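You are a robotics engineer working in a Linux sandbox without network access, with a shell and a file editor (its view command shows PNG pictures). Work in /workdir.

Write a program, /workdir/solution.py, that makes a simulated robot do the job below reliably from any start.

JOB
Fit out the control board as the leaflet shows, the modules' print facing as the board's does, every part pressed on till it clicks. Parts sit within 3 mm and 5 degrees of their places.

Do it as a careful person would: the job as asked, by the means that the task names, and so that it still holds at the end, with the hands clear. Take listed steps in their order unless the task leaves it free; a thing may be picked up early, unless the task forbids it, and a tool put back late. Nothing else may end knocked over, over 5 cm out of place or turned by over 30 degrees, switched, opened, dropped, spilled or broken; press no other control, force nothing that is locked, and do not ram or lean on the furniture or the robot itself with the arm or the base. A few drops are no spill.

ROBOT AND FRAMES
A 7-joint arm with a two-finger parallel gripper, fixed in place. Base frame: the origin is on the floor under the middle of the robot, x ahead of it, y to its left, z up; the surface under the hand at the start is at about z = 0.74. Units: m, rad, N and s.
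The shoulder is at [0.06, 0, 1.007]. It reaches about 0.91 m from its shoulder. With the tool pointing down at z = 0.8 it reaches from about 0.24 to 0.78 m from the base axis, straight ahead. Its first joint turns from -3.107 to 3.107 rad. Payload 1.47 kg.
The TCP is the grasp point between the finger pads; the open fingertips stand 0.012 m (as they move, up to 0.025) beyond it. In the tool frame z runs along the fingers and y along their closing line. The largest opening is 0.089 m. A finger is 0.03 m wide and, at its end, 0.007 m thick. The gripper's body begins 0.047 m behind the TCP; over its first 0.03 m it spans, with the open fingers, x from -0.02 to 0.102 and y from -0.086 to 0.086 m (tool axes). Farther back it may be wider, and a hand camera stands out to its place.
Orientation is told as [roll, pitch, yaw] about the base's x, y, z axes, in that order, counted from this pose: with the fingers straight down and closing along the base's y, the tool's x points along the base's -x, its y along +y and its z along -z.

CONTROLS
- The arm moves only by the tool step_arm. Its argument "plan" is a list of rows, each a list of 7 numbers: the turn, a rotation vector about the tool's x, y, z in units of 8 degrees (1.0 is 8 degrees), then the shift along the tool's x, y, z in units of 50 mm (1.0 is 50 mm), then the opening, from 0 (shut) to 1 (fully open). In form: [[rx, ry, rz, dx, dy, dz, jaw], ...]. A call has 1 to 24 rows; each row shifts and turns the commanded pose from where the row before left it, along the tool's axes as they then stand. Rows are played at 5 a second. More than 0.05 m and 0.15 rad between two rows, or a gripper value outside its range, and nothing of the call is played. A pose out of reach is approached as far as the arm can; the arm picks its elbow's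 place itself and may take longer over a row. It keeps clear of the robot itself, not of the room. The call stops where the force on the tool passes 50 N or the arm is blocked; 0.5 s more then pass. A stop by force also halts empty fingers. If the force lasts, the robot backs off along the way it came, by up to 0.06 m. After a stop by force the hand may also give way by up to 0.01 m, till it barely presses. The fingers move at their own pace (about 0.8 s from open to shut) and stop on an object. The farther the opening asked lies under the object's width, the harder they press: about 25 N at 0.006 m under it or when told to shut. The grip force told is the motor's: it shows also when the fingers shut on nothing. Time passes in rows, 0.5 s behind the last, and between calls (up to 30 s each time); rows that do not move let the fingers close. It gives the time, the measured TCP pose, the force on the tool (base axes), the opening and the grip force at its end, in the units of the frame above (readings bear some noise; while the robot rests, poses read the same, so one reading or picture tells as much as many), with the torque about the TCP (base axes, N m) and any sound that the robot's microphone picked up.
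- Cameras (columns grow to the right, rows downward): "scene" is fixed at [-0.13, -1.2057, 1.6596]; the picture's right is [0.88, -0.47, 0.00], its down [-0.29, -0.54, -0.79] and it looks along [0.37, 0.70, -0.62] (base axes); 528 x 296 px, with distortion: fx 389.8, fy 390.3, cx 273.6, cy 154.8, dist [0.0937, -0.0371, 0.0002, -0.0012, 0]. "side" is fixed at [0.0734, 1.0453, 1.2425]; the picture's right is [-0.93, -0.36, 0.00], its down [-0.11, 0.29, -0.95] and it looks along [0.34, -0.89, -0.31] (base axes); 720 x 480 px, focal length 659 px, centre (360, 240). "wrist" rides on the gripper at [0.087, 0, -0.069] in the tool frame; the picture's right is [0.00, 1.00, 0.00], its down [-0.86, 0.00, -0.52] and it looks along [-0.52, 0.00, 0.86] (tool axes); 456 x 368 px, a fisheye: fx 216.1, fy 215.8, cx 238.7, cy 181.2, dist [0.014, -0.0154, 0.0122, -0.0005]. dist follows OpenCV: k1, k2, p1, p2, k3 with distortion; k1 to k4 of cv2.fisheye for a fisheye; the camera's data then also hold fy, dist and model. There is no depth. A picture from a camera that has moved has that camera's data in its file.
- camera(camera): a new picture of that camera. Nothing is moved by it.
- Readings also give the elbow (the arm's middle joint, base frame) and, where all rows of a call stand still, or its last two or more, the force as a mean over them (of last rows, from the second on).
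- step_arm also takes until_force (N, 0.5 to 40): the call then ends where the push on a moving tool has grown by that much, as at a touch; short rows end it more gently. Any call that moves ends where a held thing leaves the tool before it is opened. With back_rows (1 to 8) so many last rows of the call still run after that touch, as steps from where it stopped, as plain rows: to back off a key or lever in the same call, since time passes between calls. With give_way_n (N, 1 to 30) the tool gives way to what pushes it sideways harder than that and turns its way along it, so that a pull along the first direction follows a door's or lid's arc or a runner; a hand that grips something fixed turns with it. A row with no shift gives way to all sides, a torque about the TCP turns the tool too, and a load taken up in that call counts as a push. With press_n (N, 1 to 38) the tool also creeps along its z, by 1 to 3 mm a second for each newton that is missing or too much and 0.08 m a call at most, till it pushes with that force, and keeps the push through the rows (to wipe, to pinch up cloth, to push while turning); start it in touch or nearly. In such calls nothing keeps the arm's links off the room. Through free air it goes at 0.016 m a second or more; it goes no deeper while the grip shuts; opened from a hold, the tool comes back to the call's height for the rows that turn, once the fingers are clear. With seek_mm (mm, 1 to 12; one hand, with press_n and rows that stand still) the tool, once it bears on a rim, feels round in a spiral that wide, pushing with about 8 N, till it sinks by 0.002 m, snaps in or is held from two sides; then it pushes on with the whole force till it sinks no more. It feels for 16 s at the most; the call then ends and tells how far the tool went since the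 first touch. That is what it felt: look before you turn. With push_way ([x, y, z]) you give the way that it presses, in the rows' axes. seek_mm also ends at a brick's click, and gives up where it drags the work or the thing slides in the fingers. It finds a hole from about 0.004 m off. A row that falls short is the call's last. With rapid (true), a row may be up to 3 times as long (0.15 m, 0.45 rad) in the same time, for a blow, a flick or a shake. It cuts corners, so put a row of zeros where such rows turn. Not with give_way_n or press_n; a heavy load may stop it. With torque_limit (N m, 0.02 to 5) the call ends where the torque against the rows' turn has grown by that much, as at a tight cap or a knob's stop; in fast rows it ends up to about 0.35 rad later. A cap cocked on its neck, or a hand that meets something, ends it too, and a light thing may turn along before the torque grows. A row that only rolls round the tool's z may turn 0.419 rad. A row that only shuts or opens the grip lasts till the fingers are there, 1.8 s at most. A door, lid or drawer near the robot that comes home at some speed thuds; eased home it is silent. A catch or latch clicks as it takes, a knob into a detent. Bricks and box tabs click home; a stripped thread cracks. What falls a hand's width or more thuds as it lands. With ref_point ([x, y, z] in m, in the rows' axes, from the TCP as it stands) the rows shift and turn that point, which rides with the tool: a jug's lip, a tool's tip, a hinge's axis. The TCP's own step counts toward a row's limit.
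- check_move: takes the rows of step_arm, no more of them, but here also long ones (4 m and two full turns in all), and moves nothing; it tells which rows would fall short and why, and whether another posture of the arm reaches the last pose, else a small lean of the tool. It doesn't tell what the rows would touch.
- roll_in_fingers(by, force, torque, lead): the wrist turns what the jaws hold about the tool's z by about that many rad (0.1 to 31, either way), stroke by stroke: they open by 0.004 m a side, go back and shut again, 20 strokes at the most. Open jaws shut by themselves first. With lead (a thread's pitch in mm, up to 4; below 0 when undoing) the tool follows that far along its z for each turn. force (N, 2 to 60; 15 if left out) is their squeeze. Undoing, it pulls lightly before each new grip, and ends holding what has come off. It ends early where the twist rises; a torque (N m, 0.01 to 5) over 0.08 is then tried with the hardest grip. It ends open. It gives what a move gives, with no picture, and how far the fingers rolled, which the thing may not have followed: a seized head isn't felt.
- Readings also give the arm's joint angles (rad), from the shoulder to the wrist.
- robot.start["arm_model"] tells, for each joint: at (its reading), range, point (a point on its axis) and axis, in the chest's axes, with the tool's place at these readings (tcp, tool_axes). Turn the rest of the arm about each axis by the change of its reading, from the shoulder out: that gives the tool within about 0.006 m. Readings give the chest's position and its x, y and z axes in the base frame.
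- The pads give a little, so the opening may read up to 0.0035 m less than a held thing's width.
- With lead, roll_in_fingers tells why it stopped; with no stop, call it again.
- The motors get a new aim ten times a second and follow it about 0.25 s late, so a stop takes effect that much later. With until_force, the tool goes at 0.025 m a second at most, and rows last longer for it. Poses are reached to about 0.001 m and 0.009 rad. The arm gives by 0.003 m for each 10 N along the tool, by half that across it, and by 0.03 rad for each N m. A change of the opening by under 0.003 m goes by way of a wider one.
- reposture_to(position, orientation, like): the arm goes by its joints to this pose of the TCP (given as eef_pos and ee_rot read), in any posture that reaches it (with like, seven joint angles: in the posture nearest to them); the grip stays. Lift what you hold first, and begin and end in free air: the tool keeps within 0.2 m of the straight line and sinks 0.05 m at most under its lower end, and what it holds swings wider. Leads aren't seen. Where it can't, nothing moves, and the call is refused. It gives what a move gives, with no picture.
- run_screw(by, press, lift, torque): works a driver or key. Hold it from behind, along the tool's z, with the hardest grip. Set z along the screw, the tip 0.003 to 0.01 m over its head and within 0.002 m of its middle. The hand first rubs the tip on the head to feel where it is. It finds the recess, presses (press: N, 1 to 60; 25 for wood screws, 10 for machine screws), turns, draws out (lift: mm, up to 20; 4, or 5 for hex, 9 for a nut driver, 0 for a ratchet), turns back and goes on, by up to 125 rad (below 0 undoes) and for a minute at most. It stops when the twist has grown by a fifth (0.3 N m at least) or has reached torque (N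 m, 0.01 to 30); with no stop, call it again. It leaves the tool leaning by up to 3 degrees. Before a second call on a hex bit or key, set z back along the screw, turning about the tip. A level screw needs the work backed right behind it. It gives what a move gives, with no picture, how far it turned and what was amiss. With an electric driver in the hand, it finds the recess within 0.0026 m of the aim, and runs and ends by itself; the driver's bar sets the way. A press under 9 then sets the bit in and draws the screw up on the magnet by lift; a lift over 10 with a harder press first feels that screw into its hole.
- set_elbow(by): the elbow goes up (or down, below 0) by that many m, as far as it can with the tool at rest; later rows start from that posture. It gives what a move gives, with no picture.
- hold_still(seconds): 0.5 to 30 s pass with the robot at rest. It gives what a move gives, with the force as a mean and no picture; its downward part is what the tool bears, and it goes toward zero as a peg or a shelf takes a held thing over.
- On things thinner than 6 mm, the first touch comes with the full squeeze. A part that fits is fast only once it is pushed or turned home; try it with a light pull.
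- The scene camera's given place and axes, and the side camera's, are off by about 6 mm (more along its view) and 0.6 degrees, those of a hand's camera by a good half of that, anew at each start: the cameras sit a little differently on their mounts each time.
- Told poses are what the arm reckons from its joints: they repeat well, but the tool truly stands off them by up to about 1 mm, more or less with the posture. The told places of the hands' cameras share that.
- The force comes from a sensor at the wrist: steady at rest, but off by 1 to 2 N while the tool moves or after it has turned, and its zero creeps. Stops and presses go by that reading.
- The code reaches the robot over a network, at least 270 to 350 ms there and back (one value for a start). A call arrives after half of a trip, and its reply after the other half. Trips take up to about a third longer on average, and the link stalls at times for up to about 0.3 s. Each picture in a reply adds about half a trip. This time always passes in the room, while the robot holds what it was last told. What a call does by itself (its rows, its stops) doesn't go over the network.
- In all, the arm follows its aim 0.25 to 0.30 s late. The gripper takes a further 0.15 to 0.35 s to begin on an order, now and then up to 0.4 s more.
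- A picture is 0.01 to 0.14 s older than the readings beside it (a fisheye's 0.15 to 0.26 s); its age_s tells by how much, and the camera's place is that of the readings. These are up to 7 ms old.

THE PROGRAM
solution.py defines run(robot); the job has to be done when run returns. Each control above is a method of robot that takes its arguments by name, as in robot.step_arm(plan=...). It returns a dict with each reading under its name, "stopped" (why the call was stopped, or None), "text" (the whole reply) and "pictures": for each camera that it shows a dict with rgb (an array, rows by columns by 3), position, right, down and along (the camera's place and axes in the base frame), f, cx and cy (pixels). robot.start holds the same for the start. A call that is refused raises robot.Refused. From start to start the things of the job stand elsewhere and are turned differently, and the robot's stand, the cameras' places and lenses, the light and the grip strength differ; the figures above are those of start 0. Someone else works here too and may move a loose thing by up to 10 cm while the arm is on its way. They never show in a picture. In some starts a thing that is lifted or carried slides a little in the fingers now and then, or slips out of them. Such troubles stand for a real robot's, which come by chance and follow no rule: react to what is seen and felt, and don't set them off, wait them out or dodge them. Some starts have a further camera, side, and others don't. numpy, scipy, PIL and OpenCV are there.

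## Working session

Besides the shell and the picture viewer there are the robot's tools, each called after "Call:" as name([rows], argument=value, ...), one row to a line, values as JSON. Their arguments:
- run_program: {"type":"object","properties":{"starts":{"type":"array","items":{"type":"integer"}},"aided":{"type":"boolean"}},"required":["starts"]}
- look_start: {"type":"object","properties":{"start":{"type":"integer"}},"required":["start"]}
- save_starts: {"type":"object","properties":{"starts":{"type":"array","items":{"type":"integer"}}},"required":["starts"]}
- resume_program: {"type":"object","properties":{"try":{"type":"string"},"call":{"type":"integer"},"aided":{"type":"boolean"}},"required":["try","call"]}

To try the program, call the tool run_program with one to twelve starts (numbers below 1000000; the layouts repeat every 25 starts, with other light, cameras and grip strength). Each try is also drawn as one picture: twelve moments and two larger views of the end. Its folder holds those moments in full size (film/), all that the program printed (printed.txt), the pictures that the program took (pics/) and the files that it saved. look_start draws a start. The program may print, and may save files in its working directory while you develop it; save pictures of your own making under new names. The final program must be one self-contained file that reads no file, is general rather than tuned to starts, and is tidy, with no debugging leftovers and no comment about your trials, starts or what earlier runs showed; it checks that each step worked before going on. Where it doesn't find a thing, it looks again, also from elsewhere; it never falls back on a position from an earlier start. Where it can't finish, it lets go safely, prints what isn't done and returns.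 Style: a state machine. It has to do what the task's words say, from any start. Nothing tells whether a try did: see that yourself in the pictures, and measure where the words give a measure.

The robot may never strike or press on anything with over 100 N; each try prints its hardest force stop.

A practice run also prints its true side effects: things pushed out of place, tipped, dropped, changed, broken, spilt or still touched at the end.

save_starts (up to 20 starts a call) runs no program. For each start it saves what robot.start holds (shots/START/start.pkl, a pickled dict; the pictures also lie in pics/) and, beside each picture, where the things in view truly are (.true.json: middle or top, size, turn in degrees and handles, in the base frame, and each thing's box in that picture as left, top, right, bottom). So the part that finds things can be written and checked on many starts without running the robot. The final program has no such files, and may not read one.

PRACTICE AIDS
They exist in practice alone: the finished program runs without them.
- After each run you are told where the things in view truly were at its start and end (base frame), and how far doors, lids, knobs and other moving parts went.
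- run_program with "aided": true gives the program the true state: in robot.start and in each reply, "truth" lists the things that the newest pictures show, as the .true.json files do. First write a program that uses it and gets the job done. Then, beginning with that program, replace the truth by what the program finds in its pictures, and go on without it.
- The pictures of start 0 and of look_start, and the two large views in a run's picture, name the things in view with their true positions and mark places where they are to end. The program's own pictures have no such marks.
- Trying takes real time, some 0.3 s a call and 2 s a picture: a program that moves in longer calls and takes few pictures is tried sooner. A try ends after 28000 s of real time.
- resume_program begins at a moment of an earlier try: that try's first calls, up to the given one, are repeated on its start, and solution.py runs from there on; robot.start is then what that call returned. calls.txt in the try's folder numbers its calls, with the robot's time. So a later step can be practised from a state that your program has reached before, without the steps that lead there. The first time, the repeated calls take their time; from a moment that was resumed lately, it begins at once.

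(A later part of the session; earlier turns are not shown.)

```bash
cd /workdir; cat src/f_find.py dev/lib.py dev/t_find.py dev/exarm.py dev/ex_survey.py
```

```text
# --------------------------------------------------------------------------- finding things

Sighting = namedtuple("Sighting", "score frame")
UNSEEN = Sighting(0.0, None)
ON_LEVEL = freedom((5, 5, 0), (0, 0, 10))
ANY_WAY = freedom((5, 5, 5), (10, 10, 10))
FACES = (EZ, EX, EY, -EX, -EY, -EZ)


def best_of(sightings):
    return max(sightings, key=lambda sighting: sighting.score, default=UNSEEN)


def best_views(views, point, screens=Boxes(), count=4):
    return sorted((view for view in views if view.sees(point[None], screens)[0]),
                  key=lambda view: np.linalg.norm(view.eye - point))[:count]


class Finder:
    """Looks for things in a set of views, past what is known to stand there."""

    def __init__(self, views, palette, screens=Boxes()):
        self.views, self.palette, self.screens = views, palette, screens

    def about(self, point, count=4):
        screens = self.screens.near(point, 0.15)
        return Finder(best_views(self.views, point, screens, count), self.palette, screens)

    def rate(self, shape, frame, offsets=np.zeros((1, 3))):
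        """How well edges and colours in the pictures suit the shape, at each offset from a pose (1 at best)."""
        sums, counts = np.zeros((3, len(offsets))), np.full((3, 1), 5.0)
        thin = slice(None, None, 1 if len(offsets) == 1 else 2)
        for view in self.views:
            eye = apply(inv(frame), view.eye)
            points, _, normals, printed = trace(shape, frame, view, self.screens)
            points, (x, y) = points[~printed][thin], normals[~printed][thin].T
            grain = sample(view.grain, view.project(points + offsets[:, None]))
            sums[0] += grain[..., 0] @ (x * x - y * y) + grain[..., 1] @ (2 * x * y)
            counts[0] += len(points)
            points, normals, paints, square = shape.surface(eye)
            points, lit = apply(frame, points), normals @ frame[2, :3] > 0.4
            square = square * view.sees(points, self.screens)
            pixels = view.project(points + offsets[:, None])
            for paint, up in set(zip(paints, lit)):
                pick = (paints == paint) & (lit == up)
                sums[1] += self.palette.suits(view, pixels[:, pick], paint, up) @ square[pick]
            counts[1] += square.sum()
            points = apply(frame, shape.surround(eye)[thin])
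            pixels = view.project(points[view.sees(points, self.screens)] + offsets[:, None])
            sums[2] += self.palette.suits(view, pixels, shape.body.paint).sum(1)
            sums[2] += self.palette.suits(view, pixels, shape.body.paint, False).sum(1) / 2
            counts[2] += pixels.shape[1]
        edges, inside, outside = sums / counts
        return np.sqrt(np.maximum(edges + 0.1, 0.01) * np.maximum(inside - 0.4 * outside, 0.01))

    def judge(self, shape, frame):
        """Score of a pose; nothing can stand inside another thing."""
        fits = shape.boxes.at(frame).gap(self.screens) > -0.005 and apply(frame, shape.corners)[:, 2].min() > BENCH_Z - 0.005
        return Sighting(float(self.rate(shape, frame)[0]) if fits else 0.0, frame)

    def search(self, shape, frames, offsets=np.zeros((1, 3)), keep=1):
        """The best few of some poses, each moved to its best offset."""
        scores = np.array([self.rate(shape, frame, offsets) for frame in frames])
        return [shifted(frames[k], offsets[scores[k].argmax()]) for k in np.argsort(-scores.max(1))[:keep]]

    def refine(self, shape, frame, moves=ON_LEVEL):
        """Fit a pose to the edges and tell which way round the part stands."""
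        frame = fit(shape, frame, self.views, moves, self.screens, radii=(2.5, 2, 1.4, 1))[0]
        return best_of(self.judge(shape, frame @ turn) for turn in (np.eye(4), HALF_TURN))

    def heat(self, points, looks):
        """How much all views agree that one of some (paint, lit) pairs shows at each point."""
        flat = points.reshape(-1, 3)
        total, weight = np.zeros(len(flat)), np.full(len(flat), 0.15)
        for view in self.views:
            trust = np.minimum(1, (0.3 / np.linalg.norm(flat - view.eye, axis=1)) ** 3)
            seen = trust > 0.1
            seen[seen] = view.sees(flat[seen])
            pixels = view.project(flat[seen])
            total[seen] += trust[seen] * np.max([self.palette.suits(view, pixels, *look) for look in looks], 0)
            weight[seen] += trust[seen]
        warm = total > 0.1 * weight
        warm[warm] = ~self.screens.grown(0.003).hide(flat[warm], 100 * EZ)
        return (warm * total / weight).reshape(points.shape[:-1]) ** 2

    def hot_spots(self, points, looks, size, count):
        cell = np.linalg.norm((points[1] - points[0]).reshape(-1, 3)[0])
        heat = ndimage.gaussian_filter(self.heat(points, looks), 0.5 * size / cell)
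        peaks = (heat == ndimage.maximum_filter(heat, round(0.028 / cell))) & (heat > max(0.06, 0.3 * heat.max()))
        return points[peaks][np.argsort(-heat[peaks])[:count]]

    def on_bench(self, shape, up, floor, count=3):
        """Sightings of a shape that rests with its direction `up` upward somewhere on a level grid."""
        mark = shape.telltale if up is EZ else shape.body
        crown = mark.middle + up * 0.8 * mark.half
        height = apply(shape.resting(up, np.zeros(3)), crown)[2]
        size = mark.half[up == 0]
        sightings = []
        for spot in self.hot_spots(floor + height * EZ, [(mark.paint, True)], min(size), count):
            frames = [shape.resting(up, spot, yaw) for yaw in np.arange(0, 360, 15) * DEG]
            frames = [shifted(frame, spot - apply(frame, crown)) for frame in frames]
            offsets = disc(0.005 + 0.3 * np.linalg.norm(size), 0.003)
            sightings += [self.about(spot).refine(shape, frame)
                          for frame in self.about(spot, 3).search(shape, frames, offsets, keep=3)]
        return sightings

    def settle(self, shape, frame):
        """Let a rough pose tilt and rise as the pictures ask."""
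        for angle in np.array([15, 10, 6]) * DEG:
            twists = np.r_[np.zeros((1, 6)), np.eye(6)[3:] * angle, -np.eye(6)[3:] * angle]
            frames = [twisted(frame, twist, apply(frame, shape.middle)) for twist in twists]
            frame = self.search(shape, frames, ball(0.0045, 0.002))[0]
        return self.refine(shape, frame, ANY_WAY)

    def tumbled(self, shape, floor, count=2):
        """Sightings of a shape that lies any way, also on or against other things, over a level grid."""
        cell = np.linalg.norm(floor[1, 0] - floor[0, 0])
        space = floor[:, :, None] + np.arange(min(shape.half), 0.07 + max(shape.half), cell)[:, None] * EZ
        ups = [unit(np.array(up, float)) for up in itertools.product((-1, 0, 1), repeat=3) if any(up)]
        sightings = []
        for spot in self.hot_spots(space, [(shape.body.paint, lit) for lit in (True, False)], np.mean(shape.half), count):
            frames = [shape.resting(up, spot, yaw) for up in ups if tuple(up[:2]) >= (0, 0)
                      for yaw in np.arange(0, 360, 22.5) * DEG]
            frames = [shifted(frame, spot - apply(frame, shape.body.middle)) for frame in frames]
            close = self.about(spot + 0.005 * EZ, 3)
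            step = 0.002 + 0.06 * max(shape.half)
            sightings += [close.settle(shape, frame) for frame in close.search(shape, frames, ball(3 * step, step), keep=6)]
        return sightings

    def leaflet(self, board):
        """Pose of the leaflet's sheet, which leans behind the board."""
        frames = [board @ pose([0, 0.25, 0], rot(EZ * yaw)) @ LEAFLET_LEAN for yaw in np.arange(-24, 25, 4) * DEG]
        frame = self.search(LEAFLET, frames, disc(0.2, 0.015))[0]
        for slides in ([0.0], np.arange(-0.2, 0.2, 0.01)):
            frame = self.search(LEAFLET, [frame @ pose(slide * EX) for slide in slides])[0]
            frame = fit(LEAFLET, frame, self.views, freedom((20, 20, 0), (0, 0, 5)), radii=(10, 8, 6, 4, 3, 2))[0]
        return self.judge(LEAFLET, frame)

    def strip(self, floor):
        sightings = []
        for spot in self.hot_spots(floor + STRIP.middle, [("pink", True)], 0.1, 1):
            frames = [STRIP.resting(EZ, spot - STRIP.middle, yaw) for yaw in np.arange(0, 180, 5) * DEG]
            frame = self.about(spot).search(STRIP, frames, disc(0.06, 0.006))[0]
            sightings.append(self.refine(STRIP, fit(STRIP, frame, self.views, ON_LEVEL, radii=(6, 4))[0]))
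        return best_of(sightings)
import glob,sys,time,os
for f in sorted(glob.glob('/workdir/src/*.py')): exec(compile(open(f).read(),f,'exec'))
sys.path.insert(0,'/workdir/dev')
from geo import save,grid,truth,pickle
np.set_printoptions(suppress=True,precision=2,linewidth=200)
def crop(view,centre,w,n=340,pts=(),gamma=.7,cols=((255,0,255),(0,255,255),(255,255,0))):
    d=unit(centre-view.eye); ex=unit(np.cross(d,-view.frame[:3,1])); ex=-ex if ex@view.frame[:3,0]<0 else ex; ey=np.cross(d,ex)
    s=(np.arange(n)+.5)/n*w-w/2
    im=sample(view.rgb,view.project(centre+s[None,:,None]*ex+s[:,None,None]*ey),smooth=cv2.INTER_CUBIC)
    im=np.ascontiguousarray((255*(np.clip(im,0,255)/255)**gamma).astype(np.uint8))
    for P,c in zip(pts,cols):
        r=P-view.eye; Q=r*(np.linalg.norm(centre-view.eye)/(r@d))[:,None]
        for u,v in zip((Q@ex+w/2)/w*n-.5,(Q@ey+w/2)/w*n-.5):
            if 0<=u<n and 0<=v<n: cv2.circle(im,(int(round(u)),int(round(v))),1,c,-1)
    return im
def over(view,pts,k=2,cols=((255,0,255),(0,255,255),(255,255,0))):
    im=cv2.resize(view.rgb*(0.7+0.3*view.open[...,None])+25*(1-view.open[...,None])*np.array([0,0,1.]),None,fx=k,fy=k,interpolation=cv2.INTER_CUBIC); im=np.clip(im,0,255).astype(np.uint8)
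    for i,P in enumerate(pts):
        for u,v in (view.project(P)+.5)*k-.5:
            if 0<=u<im.shape[1]-1 and 0<=v<im.shape[0]-1: im[int(round(v)),int(round(u))]=cols[i%len(cols)]
    return im
def six(T): return np.r_[T[:3,3]/MM,rotvec(T)/DEG]
SURV={int(f.split('start')[1].split('/')[0]):f for f in glob.glob('/workdir/runs/00[789]_*/log.pkl')}
def survey(st):
    B,C,Fs=pickle.load(open('/workdir/dev/cal.pkl','rb'))[st]
    V=[View(e['pic'],e['width'],C) for e in pickle.load(open(SURV[st],'rb'))]
    P=apply(B,lattice(np.arange(-.14,.14,.005),[-.108,-.02,.02],.012).reshape(-1,3))
    Q=lattice(np.arange(-.3,.3,.008),np.arange(-.15,.15,.008)).reshape(-1,3); Q=apply(B,Q[(abs(Q[:,0])>.175)|(abs(Q[:,1])>.13)])
    w,b=[np.median(np.concatenate([sample(v.rgb,v.project(X[v.sees(X)])) for v in V]),0) for X in (P,Q)]
    return V,B,Fs,Palette(w,b)
exec(open('/workdir/dev/lib.py').read())
for st in map(int,sys.argv[1:]):
    V,B,Fs,pal=survey(st); t=time.time(); th=truth(st)
    floor=apply(B,lattice(np.arange(-.7,.7,.004),np.arange(-.26,.45,.004)))
    f=Finder(V,pal,BOARD.boxes.at(B)); (qf,F),(qg,G)=f.leaflet(B),f.strip(floor); scr=BOARD.boxes.at(B)+STRIP.boxes.at(G)+LEAFLET_STAND.at(F)
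    R={}; T=set()
    for thr,n in ((.6,2),(.6,5),(0,0)):
        for i in sorted(range(18),key=lambda i:-np.prod(KIT[i].shape.half)):
            if i in R: continue
            s=KIT[i].shape; f=Finder(V,pal,scr)
            g=best_of(x for up in (FACES[:3] if KIT[i].host else FACES[:1]) for x in f.on_bench(s,up,floor,n or 2))
            if not n: print('    was',i,g.score); g=best_of(f.tumbled(s,floor[::2,::2])); T.add(i)
            if g.score>thr: R[i]=g; scr=scr+s.boxes.at(g.frame)
    row=[]
    for i in range(18):
        if i not in R: row.append('--'); continue
        g=R[i]; s=KIT[i].shape; c=apply(g.frame,s.middle); d=[np.linalg.norm(c[:2]-t['centre'][:2]) for t in th]; j=int(np.argmin(d)); tag='T'*(i in T)
        tilt=np.arccos(min(1,g.frame[2,2]))/DEG
        if d[j]<.03 and KIT[j].shape is s:
            e=abs(wrap(azimuth(g.frame[:3,0])-th[j]['yaw']*DEG)/DEG)
            if d[j]>.003: tag+='(%.0fmm)'%(d[j]*1000)
            if th[j]['tilt']<20: tag+='f'*int(e>175 and i<12)+'(%.0fd)'%e*int(5<e<175)
            if abs(tilt-th[j]['tilt'])>5: tag+='BADUP'
        else: tag+='(on%d)'%j if d[j]<.03 else '?'
        row.append('%2.0f%s%s'%(g.score*100,'L%.0f'%tilt if tilt>1 else '',tag))
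    print('%2d %4.1fs %.2f %.2f'%(st,time.time()-t,qf,qg),' '.join('%-3s'%r for r in row),flush=True)
    pickle.dump((F,G,{i:(g.score,g.frame) for i,g in R.items()}),open(f'/workdir/dev/det/{st}.pkl','wb'))
import time, pickle
CAM=pose([0.0871,0,-0.0685],rot(-EY*31.15*DEG)@rot(EZ*90*DEG))
class A:
    def __init__(s,robot):
        s.r=robot; s.take(robot.start); s.jaw=min(1,robot.start['width']/0.0888); s.log=[]
    def take(s,o):
        s.o=o; s.T=pose(o['eef_pos'],Rotation.from_euler('xyz',o['ee_rot']).as_matrix()@TOOL_DOWN); s.q=np.array(o['joint angles']); return o
    def rows(s,ways,step=0.045):
        T=s.T; rows=[]
        for G in ways:
            d,w=apart(T,G); n=max(1,int(np.ceil(max(d/step,w/0.135)))); T0=T
            for i in range(n):
                N=between(T0,G,(i+1)/n); D=inv(T)@N; T=N
                rows.append([*(rotvec(D)/(8*DEG)),*(D[:3,3]/0.05),s.jaw])
        return [[float(x) for x in r] for r in rows]
    def show(s,n,G,t):
        o=s.o; print(n,np.round(G[:3,3],4),'err',np.round((s.T-G)[:3,3]*1000,1),np.round(rotvec(inv(G)@s.T)/DEG,1),'F',o['force'],'w',o['width'],o['stopped'],round(time.time()-t,2),o['clock'],np.round(s.q,2),{k:v for k,v in o.items() if k not in s.r.start and k not in('truth',)})
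    def go(s,*ways,step=0.045,still=0,show=True,**k):
        rows=s.rows(ways,step)+[[0,0,0,0,0,0,s.jaw]]*still
        for i in range(0,len(rows),24):
            t=time.time(); o=s.take(s.r.step_arm(plan=rows[i:i+24],**k))
            if o['stopped']: break
        if show: s.show('go',ways[-1] if ways else s.T,t)
        return o
    def rep(s,G):
        q=posture(G); t=time.time()
        try: s.take(s.r.reposture_to(position=G[:3,3].tolist(),orientation=Rotation.from_matrix(G[:3,:3]@TOOL_DOWN).as_euler('xyz').tolist(),like=q.tolist()))
        except s.r.Refused as e: print('REFUSED',e,np.round(q,2)); return False
        s.show('rep',G,t); print('    dq',np.round(s.q-q,2)); return True
    def pic(s,tag,cam='wrist'):
        o=s.r.camera(camera=cam); s.log.append(dict(tag=tag,pic=o['pictures'][cam],T=s.T,q=s.q,width=s.o['width'],truth=o.get('truth'))); return o
    def dump(s): pickle.dump(s.log,open('log.pkl','wb'))
    def fix(s,tag=''):
        p=s.pic(tag)['pictures']['wrist']; R=Rotation.from_matrix(np.array([p['right'],p['down'],p['along']]).T).as_matrix()
        T=pose(p['position'],R)@inv(CAM); print('   fix',tag,np.round(T[:3,3]*1000,1),'vs eef',np.round((T-s.T)[:3,3]*1000,1),np.round(rotvec(T[:3,:3]@TOOL_DOWN)/DEG,2)); s.T=T
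    def grip(s,w,n=1):
        s.jaw=max(0,min(1,w/.0888)); return s.go(still=n)
import itertools
import math

import cv2
import numpy as np
from scipy import ndimage
from scipy.optimize import linear_sum_assignment
from scipy.spatial.transform import Rotation

MM = 1e-3
DEG = math.pi / 180
EX, EY, EZ = np.eye(3)
BENCH_Z = 0.74


# --------------------------------------------------------------------------- geometry

def rot(vector):
    """Rotation matrix of a rotation vector."""
    return cv2.Rodrigues(np.asarray(vector, float))[0]


def rotvec(matrix):
    return Rotation.from_matrix(matrix[:3, :3]).as_rotvec()


def pose(position=(0, 0, 0), axes=None):
    out = np.eye(4)
    out[:3, 3] = position
    if axes is not None:
        out[:3, :3] = axes
    return out


def inv(frame):
    return pose(-frame[:3, :3].T @ frame[:3, 3], frame[:3, :3].T)


def apply(frame, points):
    return np.asarray(points) @ frame[:3, :3].T + frame[:3, 3]


def shifted(frame, offset):
    return pose(frame[:3, 3] + offset, frame[:3, :3])


def unit(vector):
    return vector / max(np.linalg.norm(vector), 1e-12)


def heading(angle):
    return np.array([math.cos(angle), math.sin(angle), 0.0])


def azimuth(vector):
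    return math.atan2(vector[1], vector[0])


def wrap(angle):
    return (angle + math.pi) % (2 * math.pi) - math.pi


def cross(a, b):
    return np.array([a[1] * b[2] - a[2] * b[1], a[2] * b[0] - a[0] * b[2], a[0] * b[1] - a[1] * b[0]])


def between(a, b, share):
    """Pose that lies a share of the straight way from a to b."""
    turn = rot(rotvec(a[:3, :3].T @ b[:3, :3]) * share)
    return pose(a[:3, 3] + share * (b[:3, 3] - a[:3, 3]), a[:3, :3] @ turn)


def apart(a, b):
    """Distance and angle between two poses."""
    return np.linalg.norm(a[:3, 3] - b[:3, 3]), np.linalg.norm(rotvec(a[:3, :3].T @ b[:3, :3]))


class Boxes:
    """A set of oriented boxes, for clearance checks."""

    def __init__(self, frames=(), halves=()):
        self.frames = np.array(frames, float).reshape(-1, 4, 4)
        self.halves = np.array(halves, float).reshape(-1, 3)

    def __add__(self, other):
        return Boxes(np.concatenate([self.frames, other.frames]), np.concatenate([self.halves, other.halves]))

    def at(self, *frames):
        return Boxes([frame @ self.frames for frame in frames], [self.halves] * len(frames))

    def gap(self, other, enough=0.05):
        """Least clearance to another set by separating axes; below zero where they overlap."""
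        offset = other.frames[None, :, :3, 3] - self.frames[:, None, :3, 3]
        local = np.abs(np.einsum("abi,bij->abj", offset, other.frames[:, :3, :3])) - other.halves
        rough = np.linalg.norm(np.maximum(local, 0), axis=2) - np.linalg.norm(self.halves, axis=1)[:, None]
        i, j = np.nonzero(rough < enough)
        if not len(i):
            return enough
        a = self.frames[i, :3, :3].transpose(0, 2, 1)
        b = other.frames[j, :3, :3].transpose(0, 2, 1)
        mixed = np.cross(a[:, :, None], b[:, None]).reshape(-1, 9, 3)
        length = np.linalg.norm(mixed, axis=2, keepdims=True)
        axes = np.concatenate([a, b, np.where(length > 1e-3, mixed / np.maximum(length, 1e-3), a[:, :1])], 1)
        spans = (np.abs(axes @ a.transpose(0, 2, 1)) @ self.halves[i, :, None]
                 + np.abs(axes @ b.transpose(0, 2, 1)) @ other.halves[j, :, None])
        return min(enough, float((np.abs(axes @ offset[i, j, :, None]) - spans).max(1).min()))


# --------------------------------------------------------------------------- arm and hand

SHOULDER = np.array([0.06, 0.0, 1.007])
UPPER_ARM = (0.293, 0.0525)
FOREARM = (0.3425, -0.0775)
WRIST = (0.247, 0.076)
JOINT_LOW = np.array([-3.05, -2.02, -3.05, -0.05, -3.05, -1.65, -3.05])
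JOINT_HIGH = np.array([3.05, 2.05, 3.05, 3.15, 3.05, 3.10, 3.05])
TOOL_DOWN = np.diag([-1.0, 1.0, -1.0])


def tool_axes(facing, lean=0.0):
    """Tool axes with the camera's side toward `facing` and the fingers leaning that way."""
    return rot(EZ * (facing + math.pi)) @ TOOL_DOWN @ rot(EY * lean)


def forward(q):
    """Tool pose, elbow point and wrist point at the joint angles q."""
    axes = rot(EZ * q[0]) @ rot(EY * q[1]) @ rot(EZ * q[2])
    elbow = SHOULDER + axes @ [UPPER_ARM[1], 0, UPPER_ARM[0]]
    axes = axes @ rot(EY * q[3])
    wrist = elbow + axes @ [FOREARM[1], 0, FOREARM[0]]
    axes = axes @ rot(EZ * q[4]) @ rot(EY * q[5])
    return pose(wrist + axes @ [-WRIST[1], 0, WRIST[0]], axes @ rot(EZ * (q[6] + math.pi))), elbow, wrist


def posture(tool, slack=0.004, margin=0.2):
    """Elbow-up joint angles that reach a tool pose, or None."""
    upper, fore = math.hypot(*UPPER_ARM), math.hypot(*FOREARM)
    along = tool[:3, 2]
    flange = tool[:3, 3] - WRIST[0] * along - SHOULDER
    best = None
    for bend in (1, -1):
        out = unit(cross(along, cross(EZ, flange)))
        for _ in range(25):
            wrist = flange - WRIST[1] * out
            span = np.linalg.norm(wrist)
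            reach = min(max(span, 0.1), upper + fore - slack)
            slope = math.atan2(math.hypot(wrist[0], wrist[1]), wrist[2])
            q2 = (slope - math.acos((upper ** 2 + reach ** 2 - fore ** 2) / (2 * upper * reach))
                  - math.atan2(UPPER_ARM[1], UPPER_ARM[0]))
            dip = (slope + math.acos((fore ** 2 + reach ** 2 - upper ** 2) / (2 * fore * reach))
                   - math.atan2(FOREARM[1], FOREARM[0]))
            q1 = azimuth(wrist)
            axis5 = math.sin(dip) * heading(q1) + math.cos(dip) * EZ
            axis6 = bend * unit(cross(axis5, along))
            change = cross(along, axis6) - out
            out = unit(out + 0.7 * change)
            if change @ change < 1e-6:
                break
        else:
            continue
        axis4 = heading(q1 + math.pi / 2)
        q = np.array([q1, q2, 0.0, dip - q2, math.atan2(cross(axis4, axis6) @ axis5, axis4 @ axis6),
                      bend * math.acos(min(1.0, axis5 @ along)),
                      math.atan2(cross(out, tool[:3, 0]) @ along, out @ tool[:3, 0])])
        fits = np.all(q > JOINT_LOW + margin) and np.all(q < JOINT_HIGH - margin) and abs(q[4]) < 2.0
        if fits and 0.13 < span <= upper + fore - slack and (best is None or abs(q[4]) < abs(best[4]) - 0.5):
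            best = q
        if best is not None and abs(best[4]) < 1.5:
            break
    return best


def fingertip(opening):
    """How far the fingertips stand beyond the TCP at an opening."""
    return math.sqrt(0.055 ** 2 - (opening / 2 - 0.009) ** 2) - 0.030


def hand_boxes(opening):
    """The hand with its camera and the wrist, in the tool frame."""
    tip, half = fingertip(opening), opening / 2
    spans = [((-0.027, -0.052, -0.078), (0.027, 0.052, -0.046)),
             ((-0.040, -0.055, -0.160), (0.040, 0.055, -0.078)),
             ((-0.058, -0.020, -0.135), (-0.030, 0.020, -0.085)),
             ((-0.048, -0.048, -0.290), (0.048, 0.048, -0.160)),
             ((0.070, -0.020, -0.100), (0.116, 0.020, -0.058)),
             ((0.030, -0.012, -0.135), (0.095, 0.012, -0.085))]
    for side in (1, -1):
        spans += [((-0.016, side * half, tip - 0.014), (0.016, side * (half + 0.007), tip)),
                  ((-0.016, side * half, tip - 0.036), (0.016, side * (half + 0.013), tip - 0.014)),
                  ((-0.016, side * half, tip - 0.050), (0.016, side * (half + 0.025), tip - 0.036)),
                  ((-0.016, side * half, tip - 0.090), (0.016, side * (half + 0.038), tip - 0.050))]
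    spans = np.array(spans)
    return Boxes([pose(middle) for middle in spans.mean(1)], np.abs(spans[:, 1] - spans[:, 0]) / 2)


# --------------------------------------------------------------------------- pictures

CAMERA_MOUNT = pose([0.0871, 0.0, -0.0685], rot(-EY * 31.15 * DEG) @ rot(EZ * 90 * DEG))
CORNERS = np.array(list(itertools.product((-1, 1), repeat=3)), float)


class View:
    """One picture with its camera."""

    def __init__(self, picture, correction=np.eye(4)):
        axes = np.array([picture["right"], picture["down"], picture["along"]], float).T
        self.told = pose(picture["position"], Rotation.from_matrix(axes).as_matrix())
        self.frame = self.told @ correction
        self.focal = np.array([picture["f"], picture.get("fy", picture["f"])])
        self.centre = np.array([picture["cx"], picture["cy"]])
        self.dist = [float(k) for k in picture.get("dist", np.zeros(5))]
        self.fisheye = picture.get("model") == "fisheye"
        self.rgb = np.asarray(picture["rgb"], np.float32)

    @property
    def eye(self):
        return self.frame[:3, 3]

    @property
    def tool(self):
        return self.told @ inv(CAMERA_MOUNT)

    def project(self, points):
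        local = (np.asarray(points) - self.eye) @ self.frame[:3, :3]
        k = self.dist
        side = np.maximum(np.hypot(local[..., 0], local[..., 1]), 1e-9)
        if self.fisheye:
            angle = np.minimum(np.arctan2(side, local[..., 2]), 1.6)
            s = angle * angle
            radius = angle * (1 + s * (k[0] + s * (k[1] + s * (k[2] + s * k[3]))))
        else:
            slope = np.minimum(side / np.maximum(local[..., 2], 1e-9), 1.5)
            s = slope * slope
            radius = slope * (1 + s * (k[0] + s * (k[1] + s * k[4])))
        return local[..., :2] * (radius / side)[..., None] * self.focal + self.centre


def sample(image, pixels, outside=0.0, smooth=cv2.INTER_LINEAR):
    """Values of an image at an array of pixel positions."""
    flat = np.asarray(pixels, np.float32).reshape(-1, 2)
    padded = np.zeros((len(flat) // 256 + 1, 256, 2), np.float32)
    padded.reshape(-1, 2)[:len(flat)] = flat
    out = cv2.remap(image, padded, None, smooth, borderMode=cv2.BORDER_CONSTANT, borderValue=(outside,) * 4)
    return out.reshape((-1,) + image.shape[2:])[:len(flat)].reshape(np.shape(pixels)[:-1] + image.shape[2:])


def lattice(xs, ys, z=0.0):
    """Points on a level grid, indexed by x and y."""
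    return np.stack(np.broadcast_arrays(np.asarray(xs)[:, None], np.asarray(ys)[None], z), -1)


def sight_board(view, cell=0.005):
    """Rough pose of the board in one picture, and how well it matches (1 at best)."""
    xs, ys = np.arange(-0.3, 1.1, cell), np.arange(-1.0, 1.0, cell)
    plan = sample(view.rgb[..., 0], view.project(lattice(xs, ys, BENCH_Z + 0.014)))
    plan = np.log(plan + 30)
    span = np.arange(-40, 41) * cell
    best = (0.0, None)
    for yaw in np.arange(-90, 90, 3) * DEG:
        x, y, _ = np.abs(lattice(span, span) @ rot(EZ * yaw)).transpose(2, 0, 1)
        pattern = ((x < 0.16) & (y < 0.115)) - 1.3 * ((x < 0.143) & (np.abs(y - 0.056) < 0.0175))
        match = cv2.matchTemplate(plan, pattern.astype(np.float32), cv2.TM_CCOEFF_NORMED)
        i, j = np.unravel_index(match.argmax(), match.shape)
        if match[i, j] > best[0]:
            best = (float(match[i, j]), pose([xs[i + 40], ys[j + 40], BENCH_Z], rot(EZ * yaw)))
    match, board = best
    if board is not None and board[:3, 1] @ (board[:3, 3] - SHOULDER) < 0:
        board = board @ pose(axes=rot(EZ * math.pi))
    return match, board
import time, pickle
CAM=pose([0.0871,0,-0.0685],rot(-EY*31.15*DEG)@rot(EZ*90*DEG))
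class A:
    def __init__(s,robot):
        s.r=robot; s.take(robot.start); s.jaw=min(1,robot.start['width']/0.0888); s.log=[]
    def take(s,o):
        s.o=o; s.T=pose(o['eef_pos'],Rotation.from_euler('xyz',o['ee_rot']).as_matrix()@TOOL_DOWN); s.q=np.array(o['joint angles']); return o
    def rows(s,ways,step=0.045):
        T=s.T; rows=[]
        for G in ways:
            d,w=apart(T,G); n=max(1,int(np.ceil(max(d/step,w/0.135)))); T0=T
            for i in range(n):
                N=between(T0,G,(i+1)/n); D=inv(T)@N; T=N
                rows.append([*(rotvec(D)/(8*DEG)),*(D[:3,3]/0.05),s.jaw])
        return [[float(x) for x in r] for r in rows]
    def show(s,n,G,t):
        o=s.o; print(n,np.round(G[:3,3],4),'err',np.round((s.T-G)[:3,3]*1000,1),np.round(rotvec(inv(G)@s.T)/DEG,1),'F',o['force'],'w',o['width'],o['stopped'],round(time.time()-t,2),o['clock'],np.round(s.q,2),{k:v for k,v in o.items() if k not in s.r.start and k not in('truth',)})
    def go(s,*ways,step=0.045,still=0,show=True,**k):
        rows=s.rows(ways,step)+[[0,0,0,0,0,0,s.jaw]]*still
        for i in range(0,len(rows),24):
            t=time.time(); o=s.take(s.r.step_arm(plan=rows[i:i+24],**k))
            if o['stopped']: break
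        if show: s.show('go',ways[-1] if ways else s.T,t)
        return o
    def rep(s,G):
        q=posture(G); t=time.time()
        try: s.take(s.r.reposture_to(position=G[:3,3].tolist(),orientation=Rotation.from_matrix(G[:3,:3]@TOOL_DOWN).as_euler('xyz').tolist(),like=q.tolist()))
        except s.r.Refused as e: print('REFUSED',e,np.round(q,2)); return False
        s.show('rep',G,t); print('    dq',np.round(s.q-q,2)); return True
    def pic(s,tag,cam='wrist'):
        o=s.r.camera(camera=cam); s.log.append(dict(tag=tag,pic=o['pictures'][cam],T=s.T,q=s.q,width=s.o['width'],truth=o.get('truth'))); return o
    def dump(s): pickle.dump(s.log,open('log.pkl','wb'))
    def fix(s,tag=''):
        p=s.pic(tag)['pictures']['wrist']; R=Rotation.from_matrix(np.array([p['right'],p['down'],p['along']]).T).as_matrix()
        T=pose(p['position'],R)@inv(CAM); print('   fix',tag,np.round(T[:3,3]*1000,1),'vs eef',np.round((T-s.T)[:3,3]*1000,1),np.round(rotvec(T[:3,:3]@TOOL_DOWN)/DEG,2)); s.T=T
    def grip(s,w,n=1):
        s.jaw=max(0,min(1,w/.0888)); return s.go(still=n)
def run(robot):
    np.set_printoptions(suppress=True,linewidth=200)
    a=A(robot); a.show=lambda *k:None
    m,B=max([sight_board(View(p)) for p in robot.start['pictures'].values()],key=lambda r:r[0])
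    up=azimuth(B[:3,1])
    V=[(-.50,-.08,.30,None,15),(-.45,.17,.30,None,22),(-.2,.16,.30,None,25),(-.27,-.08,.30,None,15),(-.07,0,.23,90,20),(0,-.02,.24,0,15),(.07,0,.23,-90,20),(.1,.16,.30,None,25),(.4,.17,.30,None,22),(.48,-.08,.30,None,15),(.25,-.10,.30,None,15)]
    import io,contextlib
    try:
        for x,y,z,f,l in V:
            eye=apply(B,[x,y,z]); az=azimuth(eye-SHOULDER); R=tool_axes(az if f is None else up+f*DEG,l*DEG)
            for back in np.arange(0,.4,.01):
                G=pose(eye-R@CAM[:3,3]-heading(az)*back,R)
                if posture(G,.01) is not None: break
            else: print('none',x,y); continue
            with contextlib.redirect_stdout(io.StringIO()): ok=a.rep(G)
            if not ok: print('refused',x,y)
            a.pic('survey')
    finally: a.dump()
```

```bash
cd /workdir; cat dev/geo.py; ls runs; ls runs/006_start17 runs/007_*; cat runs/006_start17/printed.txt | cut -c1-260 | head -80
```

```text
import numpy as np, cv2, json, pickle
from scipy.spatial.transform import Rotation as Rot
class Cam:
    def __init__(s,d):
        s.p=np.array(d['position'],float); s.R=np.array([d['right'],d['down'],d['along']],float).T
        s.f=d['f']; s.fy=d.get('fy',d['f']); s.cx=d['cx']; s.cy=d['cy']
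        s.dist=np.array(d.get('dist',[0,0,0,0,0]),float); s.model=d.get('model','radial'); s.rgb=d.get('rgb')
        s.K=np.array([[s.f,0,s.cx],[0,s.fy,s.cy],[0,0,1]])
    def proj(s,P):
        P=np.asarray(P,float); Q=(P-s.p)@s.R
        if s.model=='fisheye':
            r=np.hypot(Q[...,0],Q[...,1]); th=np.arctan2(r,Q[...,2]); k=s.dist; t2=th*th
            g=th*(1+t2*(k[0]+t2*(k[1]+t2*(k[2]+t2*k[3]))))/np.maximum(r,1e-12)
            x,y=Q[...,0]*g,Q[...,1]*g
        else:
            a,b=Q[...,0]/Q[...,2],Q[...,1]/Q[...,2]; k=s.dist; r2=a*a+b*b
            g=1+r2*(k[0]+r2*(k[1]+r2*k[4]))
            x=a*g+2*k[2]*a*b+k[3]*(r2+2*a*a); y=b*g+k[2]*(r2+2*b*b)+2*k[3]*a*b
        return np.stack([s.f*x+s.cx,s.fy*y+s.cy],-1)
    def ray(s,uv):
        uv=np.asarray(uv,float); sh=uv.shape[:-1]; uv=uv.reshape(-1,2)
        if s.model=='fisheye':
            x=(uv[:,0]-s.cx)/s.f; y=(uv[:,1]-s.cy)/s.fy; td=np.hypot(x,y); th=td.copy(); k=s.dist
            for _ in range(8):
                t2=th*th; th=td/(1+t2*(k[0]+t2*(k[1]+t2*(k[2]+t2*k[3]))))
            g=np.sin(th)/np.maximum(td,1e-12); d=np.stack([x*g,y*g,np.cos(th)],-1)
        else:
            n=cv2.undistortPoints(uv[:,None],s.K,s.dist)[:,0]; d=np.c_[n,np.ones(len(n))]; d/=np.linalg.norm(d,axis=1)[:,None]
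        return (d@s.R.T).reshape(sh+(3,))
    def hit(s,uv,z):
        d=s.ray(uv); return s.p+d*((z-s.p[2])/d[...,2])[...,None]
def load(base):
    d=json.load(open(base+'.json')); d['rgb']=cv2.imread(base+'.png')[...,::-1].copy(); return Cam(d)
def tri(cs,uvs):
    A=np.zeros((3,3)); b=np.zeros(3)
    for c,uv in zip(cs,uvs):
        d=c.ray(uv); M=np.eye(3)-np.outer(d,d); A+=M; b+=M@c.p
    return np.linalg.solve(A,b)
def rect(c,o,ex,ey,w,h,res):
    u=(np.arange(int(w/res))+.5)*res; v=(np.arange(int(h/res))+.5)*res
    P=np.asarray(o)+u[None,:,None]*np.asarray(ex)+v[:,None,None]*np.asarray(ey)
    m=c.proj(P).astype(np.float32)
    return cv2.remap(c.rgb,m[...,0],m[...,1],cv2.INTER_CUBIC)
def save(n,rgb): cv2.imwrite('/workdir/v/'+n+'.png',np.clip(rgb,0,255).astype(np.uint8)[...,::-1])
def grid(ims,n):
    h=max(i.shape[0] for i in ims); w=max(i.shape[1] for i in ims)
    out=np.zeros((h*((len(ims)+n-1)//n),w*n,3),np.uint8)
    for k,i in enumerate(ims): out[k//n*h:k//n*h+i.shape[0],k%n*w:k%n*w+i.shape[1]]=np.clip(i,0,255)
    return out
def truth(s):
    T={}
    for c in ('scene','side','wrist'):
        for t in json.load(open(f'/workdir/shots/{s}/pics/000_{c}.true.json'))['things']: T[(t['name'],tuple(t['centre']))]=t
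    return list(T.values())
003_start2
004_start0
005_start17
006_start17
007_start0
007_start1
007_start2
007_start4
008_start11
008_start13
008_start15
008_start16
008_start18
008_start19
008_start23
008_start3
008_start5
008_start6
008_start8
008_start9
009_start10
009_start12
009_start14
009_start17
009_start20
009_start21
009_start22
009_start24
009_start7
runs/006_start17:
calls.txt
film
film.png
log.pkl
pics
printed.txt
solution.py

runs/007_start0:
calls.txt
film
film.png
log.pkl
pics
printed.txt
solution.py

runs/007_start1:
calls.txt
film
film.png
log.pkl
pics
printed.txt
solution.py

runs/007_start2:
calls.txt
film
film.png
log.pkl
pics
printed.txt
solution.py

runs/007_start4:
calls.txt
film
film.png
log.pkl
pics
printed.txt
solution.py
rep [0.334  0.081  0.8806] err [-0.1  0.2 -0.4] [0.1 0.1 0.1] F [-0.1, -0.4, -0.2] w 0.0888 None 2.33 2.1 [ 0.3  -0.53 -0.02  2.79 -0.01  0.88 -1.61] {}
    dq [ 0.01  0.   -0.02 -0.   -0.01 -0.    0.01]
   fix  [334.9  80.6 880.2] vs eef [ 1.  -0.6 -0. ] [  0.03   0.01 -70.99]
go [0.3342 0.0807 0.8805] err [0. 0. 0.] [0. 0. 0.] F [0.1, -0.6, 0.0] w 0.0888 None 0.99 3.6 [ 0.3  -0.53 -0.02  2.79 -0.01  0.88 -1.61] {'mean force': [0.2, -0.69, 0.07], "joints allow a turn about the tool's z of": [5.236, -2.269]}
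   fix  [334.9  80.7 880.3] vs eef [ 0.7  0.  -0.2] [  0.04  -0.01 -70.95]
go [0.3342 0.0807 0.8805] err [0. 0. 0.] [0. 0. 0.] F [0.3, -0.6, 0.0] w 0.0888 None 0.98 5.2 [ 0.3  -0.53 -0.02  2.79 -0.01  0.88 -1.61] {'mean force': [0.16, -0.58, 0.04], "joints allow a turn about the tool's z of": [5.236, -2.269]}
   fix  [334.9  80.7 880.3] vs eef [ 0.7  0.  -0.2] [  0.04  -0.01 -70.95]
go [0.334  0.081  0.7706] err [-1.2 -0.2  0.1] [ 0.2  0.1 -0. ] F [-0.1, -0.5, -0.1] w 0.066 None 1.62 7.2 [ 0.31 -0.16 -0.03  2.9  -0.01  0.4  -1.61] {"joints allow a turn about the tool's z of": [5.236, -1.571]}
   fix open [333.3  80.6 770.6] vs eef [ 0.5 -0.2 -0.1] [ -0.03   0.04 -70.96]
go [0.3325 0.0805 0.7711] err [0. 0. 0.] [0. 0. 0.] F [-0.2, -0.5, -0.1] w 0.05 None 2.48 9.7 [ 0.31 -0.16 -0.03  2.91 -0.01  0.39 -1.61] {'mean force': [0.04, -0.36, 0.09], "joints allow a turn about the tool's z of": [5.236, -1.571]}
clock: 9.7
eef_pos: [0.3325, 0.0805, 0.7711]
ee_rot: [0.002, 0.002, -1.239]
force: [-0.2, -0.5, -0.1]
mean force: [0.04, -0.36, 0.09]
wrist_torque: [0.06, -0.01, -0.01]
width: 0.05
grasp_force: 27.8
joint angles: [0.312, -0.161, -0.028, 2.909, -0.007, 0.391, -1.611]
elbow: [0.0651, -0.0, 1.305]
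joints allow a turn about the tool's z of: [5.236, -1.571]
chest position: [0.0001, 0.0001, 1.007]
chest axes: [[1.0, 0.0, 0.0], [0.0, 1.0, 0.0], [0.0, 0.0, 1.0]]
   fix shut [333.4  80.5 770.8] vs eef [ 0.9  0.  -0.3] [  0.13  -0.05 -71.01]
   TRUTH [('terminal block', [0.333, 0.081, 0.762], 109.0, 0, [0.74, 0.784])]
go [0.334  0.081  0.8806] err [-0.2  0.9 -0.4] [0.4 0.  0.1] F [0.4, 0.0, -1.0] w 0.05 None 2.41 11.8 [ 0.31 -0.52 -0.02  2.79 -0.02  0.88 -1.6 ] {"joints allow a turn about the tool's z of": [5.236, -2.269]}
   fix lifted [334.4  81.6 880.8] vs eef [ 0.6 -0.3  0.6] [ -0.36   0.09 -71.09]
   TRUTH [('terminal block', [0.333, 0.082, 0.871], 109.0, 1, [0.849, 0.893])]
rep [ 0.3944 -0.0331  0.8449] err [-0.4 -0.4  0.1] [-0.2  0.1  0.2] F [-0.2, -0.2, -0.4] w 0.05 None 2.04 13.9 [-0.08 -0.25 -0.03  2.69 -0.    0.7  -1.66] {}
    dq [ 0.02 -0.   -0.03  0.   -0.   -0.    0.  ]
go [ 0.3944 -0.0331  0.7949] err [-0.1  0.6 -0.4] [0.4 0.  0.1] F [-0.1, 0.2, -0.8] w 0.05 None 1.65 15.3 [-0.07 -0.09 -0.03  2.72 -0.    0.52 -1.66] {"joints allow a turn about the tool's z of": [4.712, -1.396]}
   fix hover [394.7 -32.7 794.4] vs eef [ 0.4 -0.2 -0.1] [ -0.26   0.19 -90.06]
   TRUTH [('terminal block', [0.394, -0.032, 0.785], 90.0, 1, [0.763, 0.807])]
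PROBE 90 0 0
   fix  [394.8 -33.  793. ] vs eef [ 0.5 -0.2 -1. ] [ -0.26  -0.32 -89.54]
go [ 0.3944 -0.0331  0.7819] err [-0.6 -0.3  9.2] [-0.2  0.1 -0.1] F [-0.5, 0.1, 0.3] w 0.05 stopped in row 6: the force on the tool changed by as much as was asked; the commanded pose now lies on the row's line, as far along as the tool got 3.22 19.4 [-0.07 -
   fix touch [394.6 -33.4 790.7] vs eef [ 0.8 -0.  -0.4] [  0.16  -0.16 -89.88]
   dz [0.3 0.2 5.8]
   TRUTH [('terminal block', [0.394, -0.033, 0.782], 90.0, 0, [0.76, 0.803])]
go [ 0.3944 -0.0331  0.7929] err [-0.6 -0.2  1.2] [-0.2  0.1  0. ] F [0.1, 0.0, -0.1] w 0.05 None 1.32 21.1 [-0.07 -0.09 -0.03  2.73 -0.    0.5  -1.67] {"joints allow a turn about the tool's z of": [4.712, -1.396]}
go [ 0.3944 -0.0331  0.8449] err [ 0.4  0.6 -0.4] [ 0.2 -0.1  0. ] F [-0.5, 0.0, -0.2] w 0.05 None 1.47 22.3 [-0.07 -0.24 -0.03  2.68 -0.01  0.7  -1.66] {"joints allow a turn about the tool's z of": [5.585, -1.571]}
rep [ 0.3944 -0.0331  0.8449] err [ 0.2  0.1 -0.3] [-0.1 -0.2 -0.2] F [-0.2, -0.1, -0.4] w 0.05 None 6.23 26.9 [-0.11 -0.24  0.01  2.68  0.01  0.7   1.46] {}
    dq [-0.01  0.    0.01 -0.    0.01  0.   -0.01]
go [ 0.3944 -0.0331  0.7949] err [-0.8 -0.4  0.4] [ 0.   0.1 -0. ] F [-0.1, 0.1, -0.3] w 0.05 None 1.57 28.1 [-0.12 -0.09  0.02  2.73  0.    0.51  1.47] {"joints allow a turn about the tool's z of": [1.571, -4.538]}
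   fix hover [394.  -32.6 794.9] vs eef [ 0.4  0.9 -0.4] [-0.2   0.11 90.05]
   TRUTH [('terminal block', [0.394, -0.034, 0.786], -90.0, 0, [0.764, 0.808])]
PROBE -90 0 3.5
   fix  [398.9 -33.  792.8] vs eef [ 1.   0.7 -0.4] [-0.21  0.07 90.04]
go [ 0.3979 -0.0331  0.7819] err [ 0.4 -0.8  8.8] [ 0.   0.1 -0. ] F [0.4, 0.1, 0.0] w 0.05 stopped in row 7: the force on the tool changed by as much as was asked; the commanded pose now lies on the row's line, as far along as the tool got 2.71 32.6 [-0.12 -0
   fix touch [398.7 -32.9 790.2] vs eef [ 0.4  1.  -0.5] [-0.2   0.12 90.03]
   dz [-0.2  4.3  5.3]
   TRUTH [('terminal block', [0.398, -0.034, 0.781], -90.0, 0, [0.759, 0.803])]
go [ 0.3979 -0.0331  0.7929] err [-1.3 -1.3  0.2] [-0.1 -0.6 -0. ] F [0.4, -0.2, -0.7] w 0.05 None 1.4 34.2 [-0.12 -0.08  0.01  2.71  0.02  0.5   1.45] {"joints allow a turn about the tool's z of": [1.571, -4.538]}
PROBE -90 3 0
   fix  [395.7 -34.9 792.7] vs eef [ 0.7  0.7 -0.5] [-0.2   0.08 89.52]
go [ 0.3944 -0.0361  0.7819] err [ 0.3 -0.2  8.7] [ 0.   0.1 -0. ] F [0.1, 0.0, 0.1] w 0.05 stopped in row 5: the force on the tool changed by as much as was asked; the commanded pose now lies on the row's line, as far along as the tool got 2.26 37.6 [-0.12 -0
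   fix touch [395.1 -35.7 789.9] vs eef [ 0.4  0.6 -0.7] [-0.16  0.15 90.06]
   dz [2.6 0.7 5. ]
   TRUTH [('terminal block', [0.395, -0.037, 0.781], -90.0, 0, [0.759, 0.803])]
go [ 0.3944 -0.0361  0.7929] err [-0.6  0.4  0.5] [ 0.   0.1 -0. ] F [0.1, -0.5, -0.2] w 0.05 None 1.16 39.2 [-0.12 -0.09  0.02  2.73 -0.    0.5   1.47] {"joints allow a turn about the tool's z of": [1.571, -4.538]}
PROBE -90 0 2
   fix  [397.1 -33.3 793. ] vs eef [ 0.5  0.5 -0.5] [-0.17  0.15 90.05]
go [ 0.3964 -0.0331  0.7819] err [-2.5 -0.6  6.9] [-0.2 -0.3 -0. ] F [-3.0, -0.2, 1.8] w 0.05 stopped in row 7: the force on the tool changed by as much as was asked; the commanded pose now lies on the row's line, as far along as the tool got 2.66 42.9 [-0.12 
   fix touch [394.7 -33.  788.4] vs eef [ 0.8  0.7 -0.4] [ 0.34 -0.06 90.03]
   dz [-0.1  0.3  3.5]
   TRUTH [('terminal block', [0.394, -0.034, 0.779], -89.0, 0, [0.757, 0.801])]
go [ 0.3964 -0.0331  0.7929] err [-2.3 -0.5 -4. ] [-0.5 -0.1 -0. ] F [-3.4, 0.5, -5.9] w 0.05 None 1.54 44.6 [-0.12 -0.06  0.02  2.72  0.    0.5   1.47] {"joints allow a turn about the tool's z of": [1.571, -4.538]}
PROBE -90 2 0
   fix  [398.7 -34.6 796.6] vs eef [ 0.3  0.8 -0.6] [-0.66 -0.31 89.57]
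go [ 0.3944 -0.0351  0.7819] err [1.3 0.  8.6] [ 0.5  0.1 -0.1] F [-0.4, 0.1, -0.1] w 0.05 stopped in row 10: the force on the tool changed by as much as was asked; the commanded pose now lies on the row's line, as far along as the tool got 3.18 49.0 [-0.12 -0
   fix touch [396.1 -34.3 790.2] vs eef [ 0.4  0.8 -0.3] [-0.58 -0.25 90.06]
   dz [1.2 1.7 5.3]
   TRUTH [('terminal block', [0.396, -0.035, 0.781], -89.0, 1, [0.759, 0.803])]
go [ 0.3944 -0.0351  0.7929] err [-0.5 -1.3  0.5] [-0.1 -0.3 -0. ] F [0.2, 0.3, -0.3] w 0.05 None 1.46 50.6 [-0.12 -0.08  0.01  2.72  0.01  0.5   1.45] {"joints allow a turn about the tool's z of": [1.571, -4.538]}
PROBE -90 0 1
   fix  [396.1 -32.6 793.1] vs eef [ 0.3  0.6 -0.2] [-0.07  0.13 90.17]
go [ 0.3954 -0.0331  0.7819] err [-1.3 -0.3 10.1] [-0.2  0.  -0.1] F [-3.0, -0.9, 2.6] w 0.05 stopped in row 4: the force on the tool changed by as much as was asked; the commanded pose now lies on the row's line, as far along as the tool got 2.14 53.8 [-0.12 
   fix touch [394.7 -32.7 791.5] vs eef [ 0.6  0.7 -0.5] [ 0.08  0.28 90.1 ]
   dz [-0.4  0.3  6.6]
   TRUTH [('terminal block', [0.394, -0.033, 0.783], -89.0, 0, [0.761, 0.805])]
```

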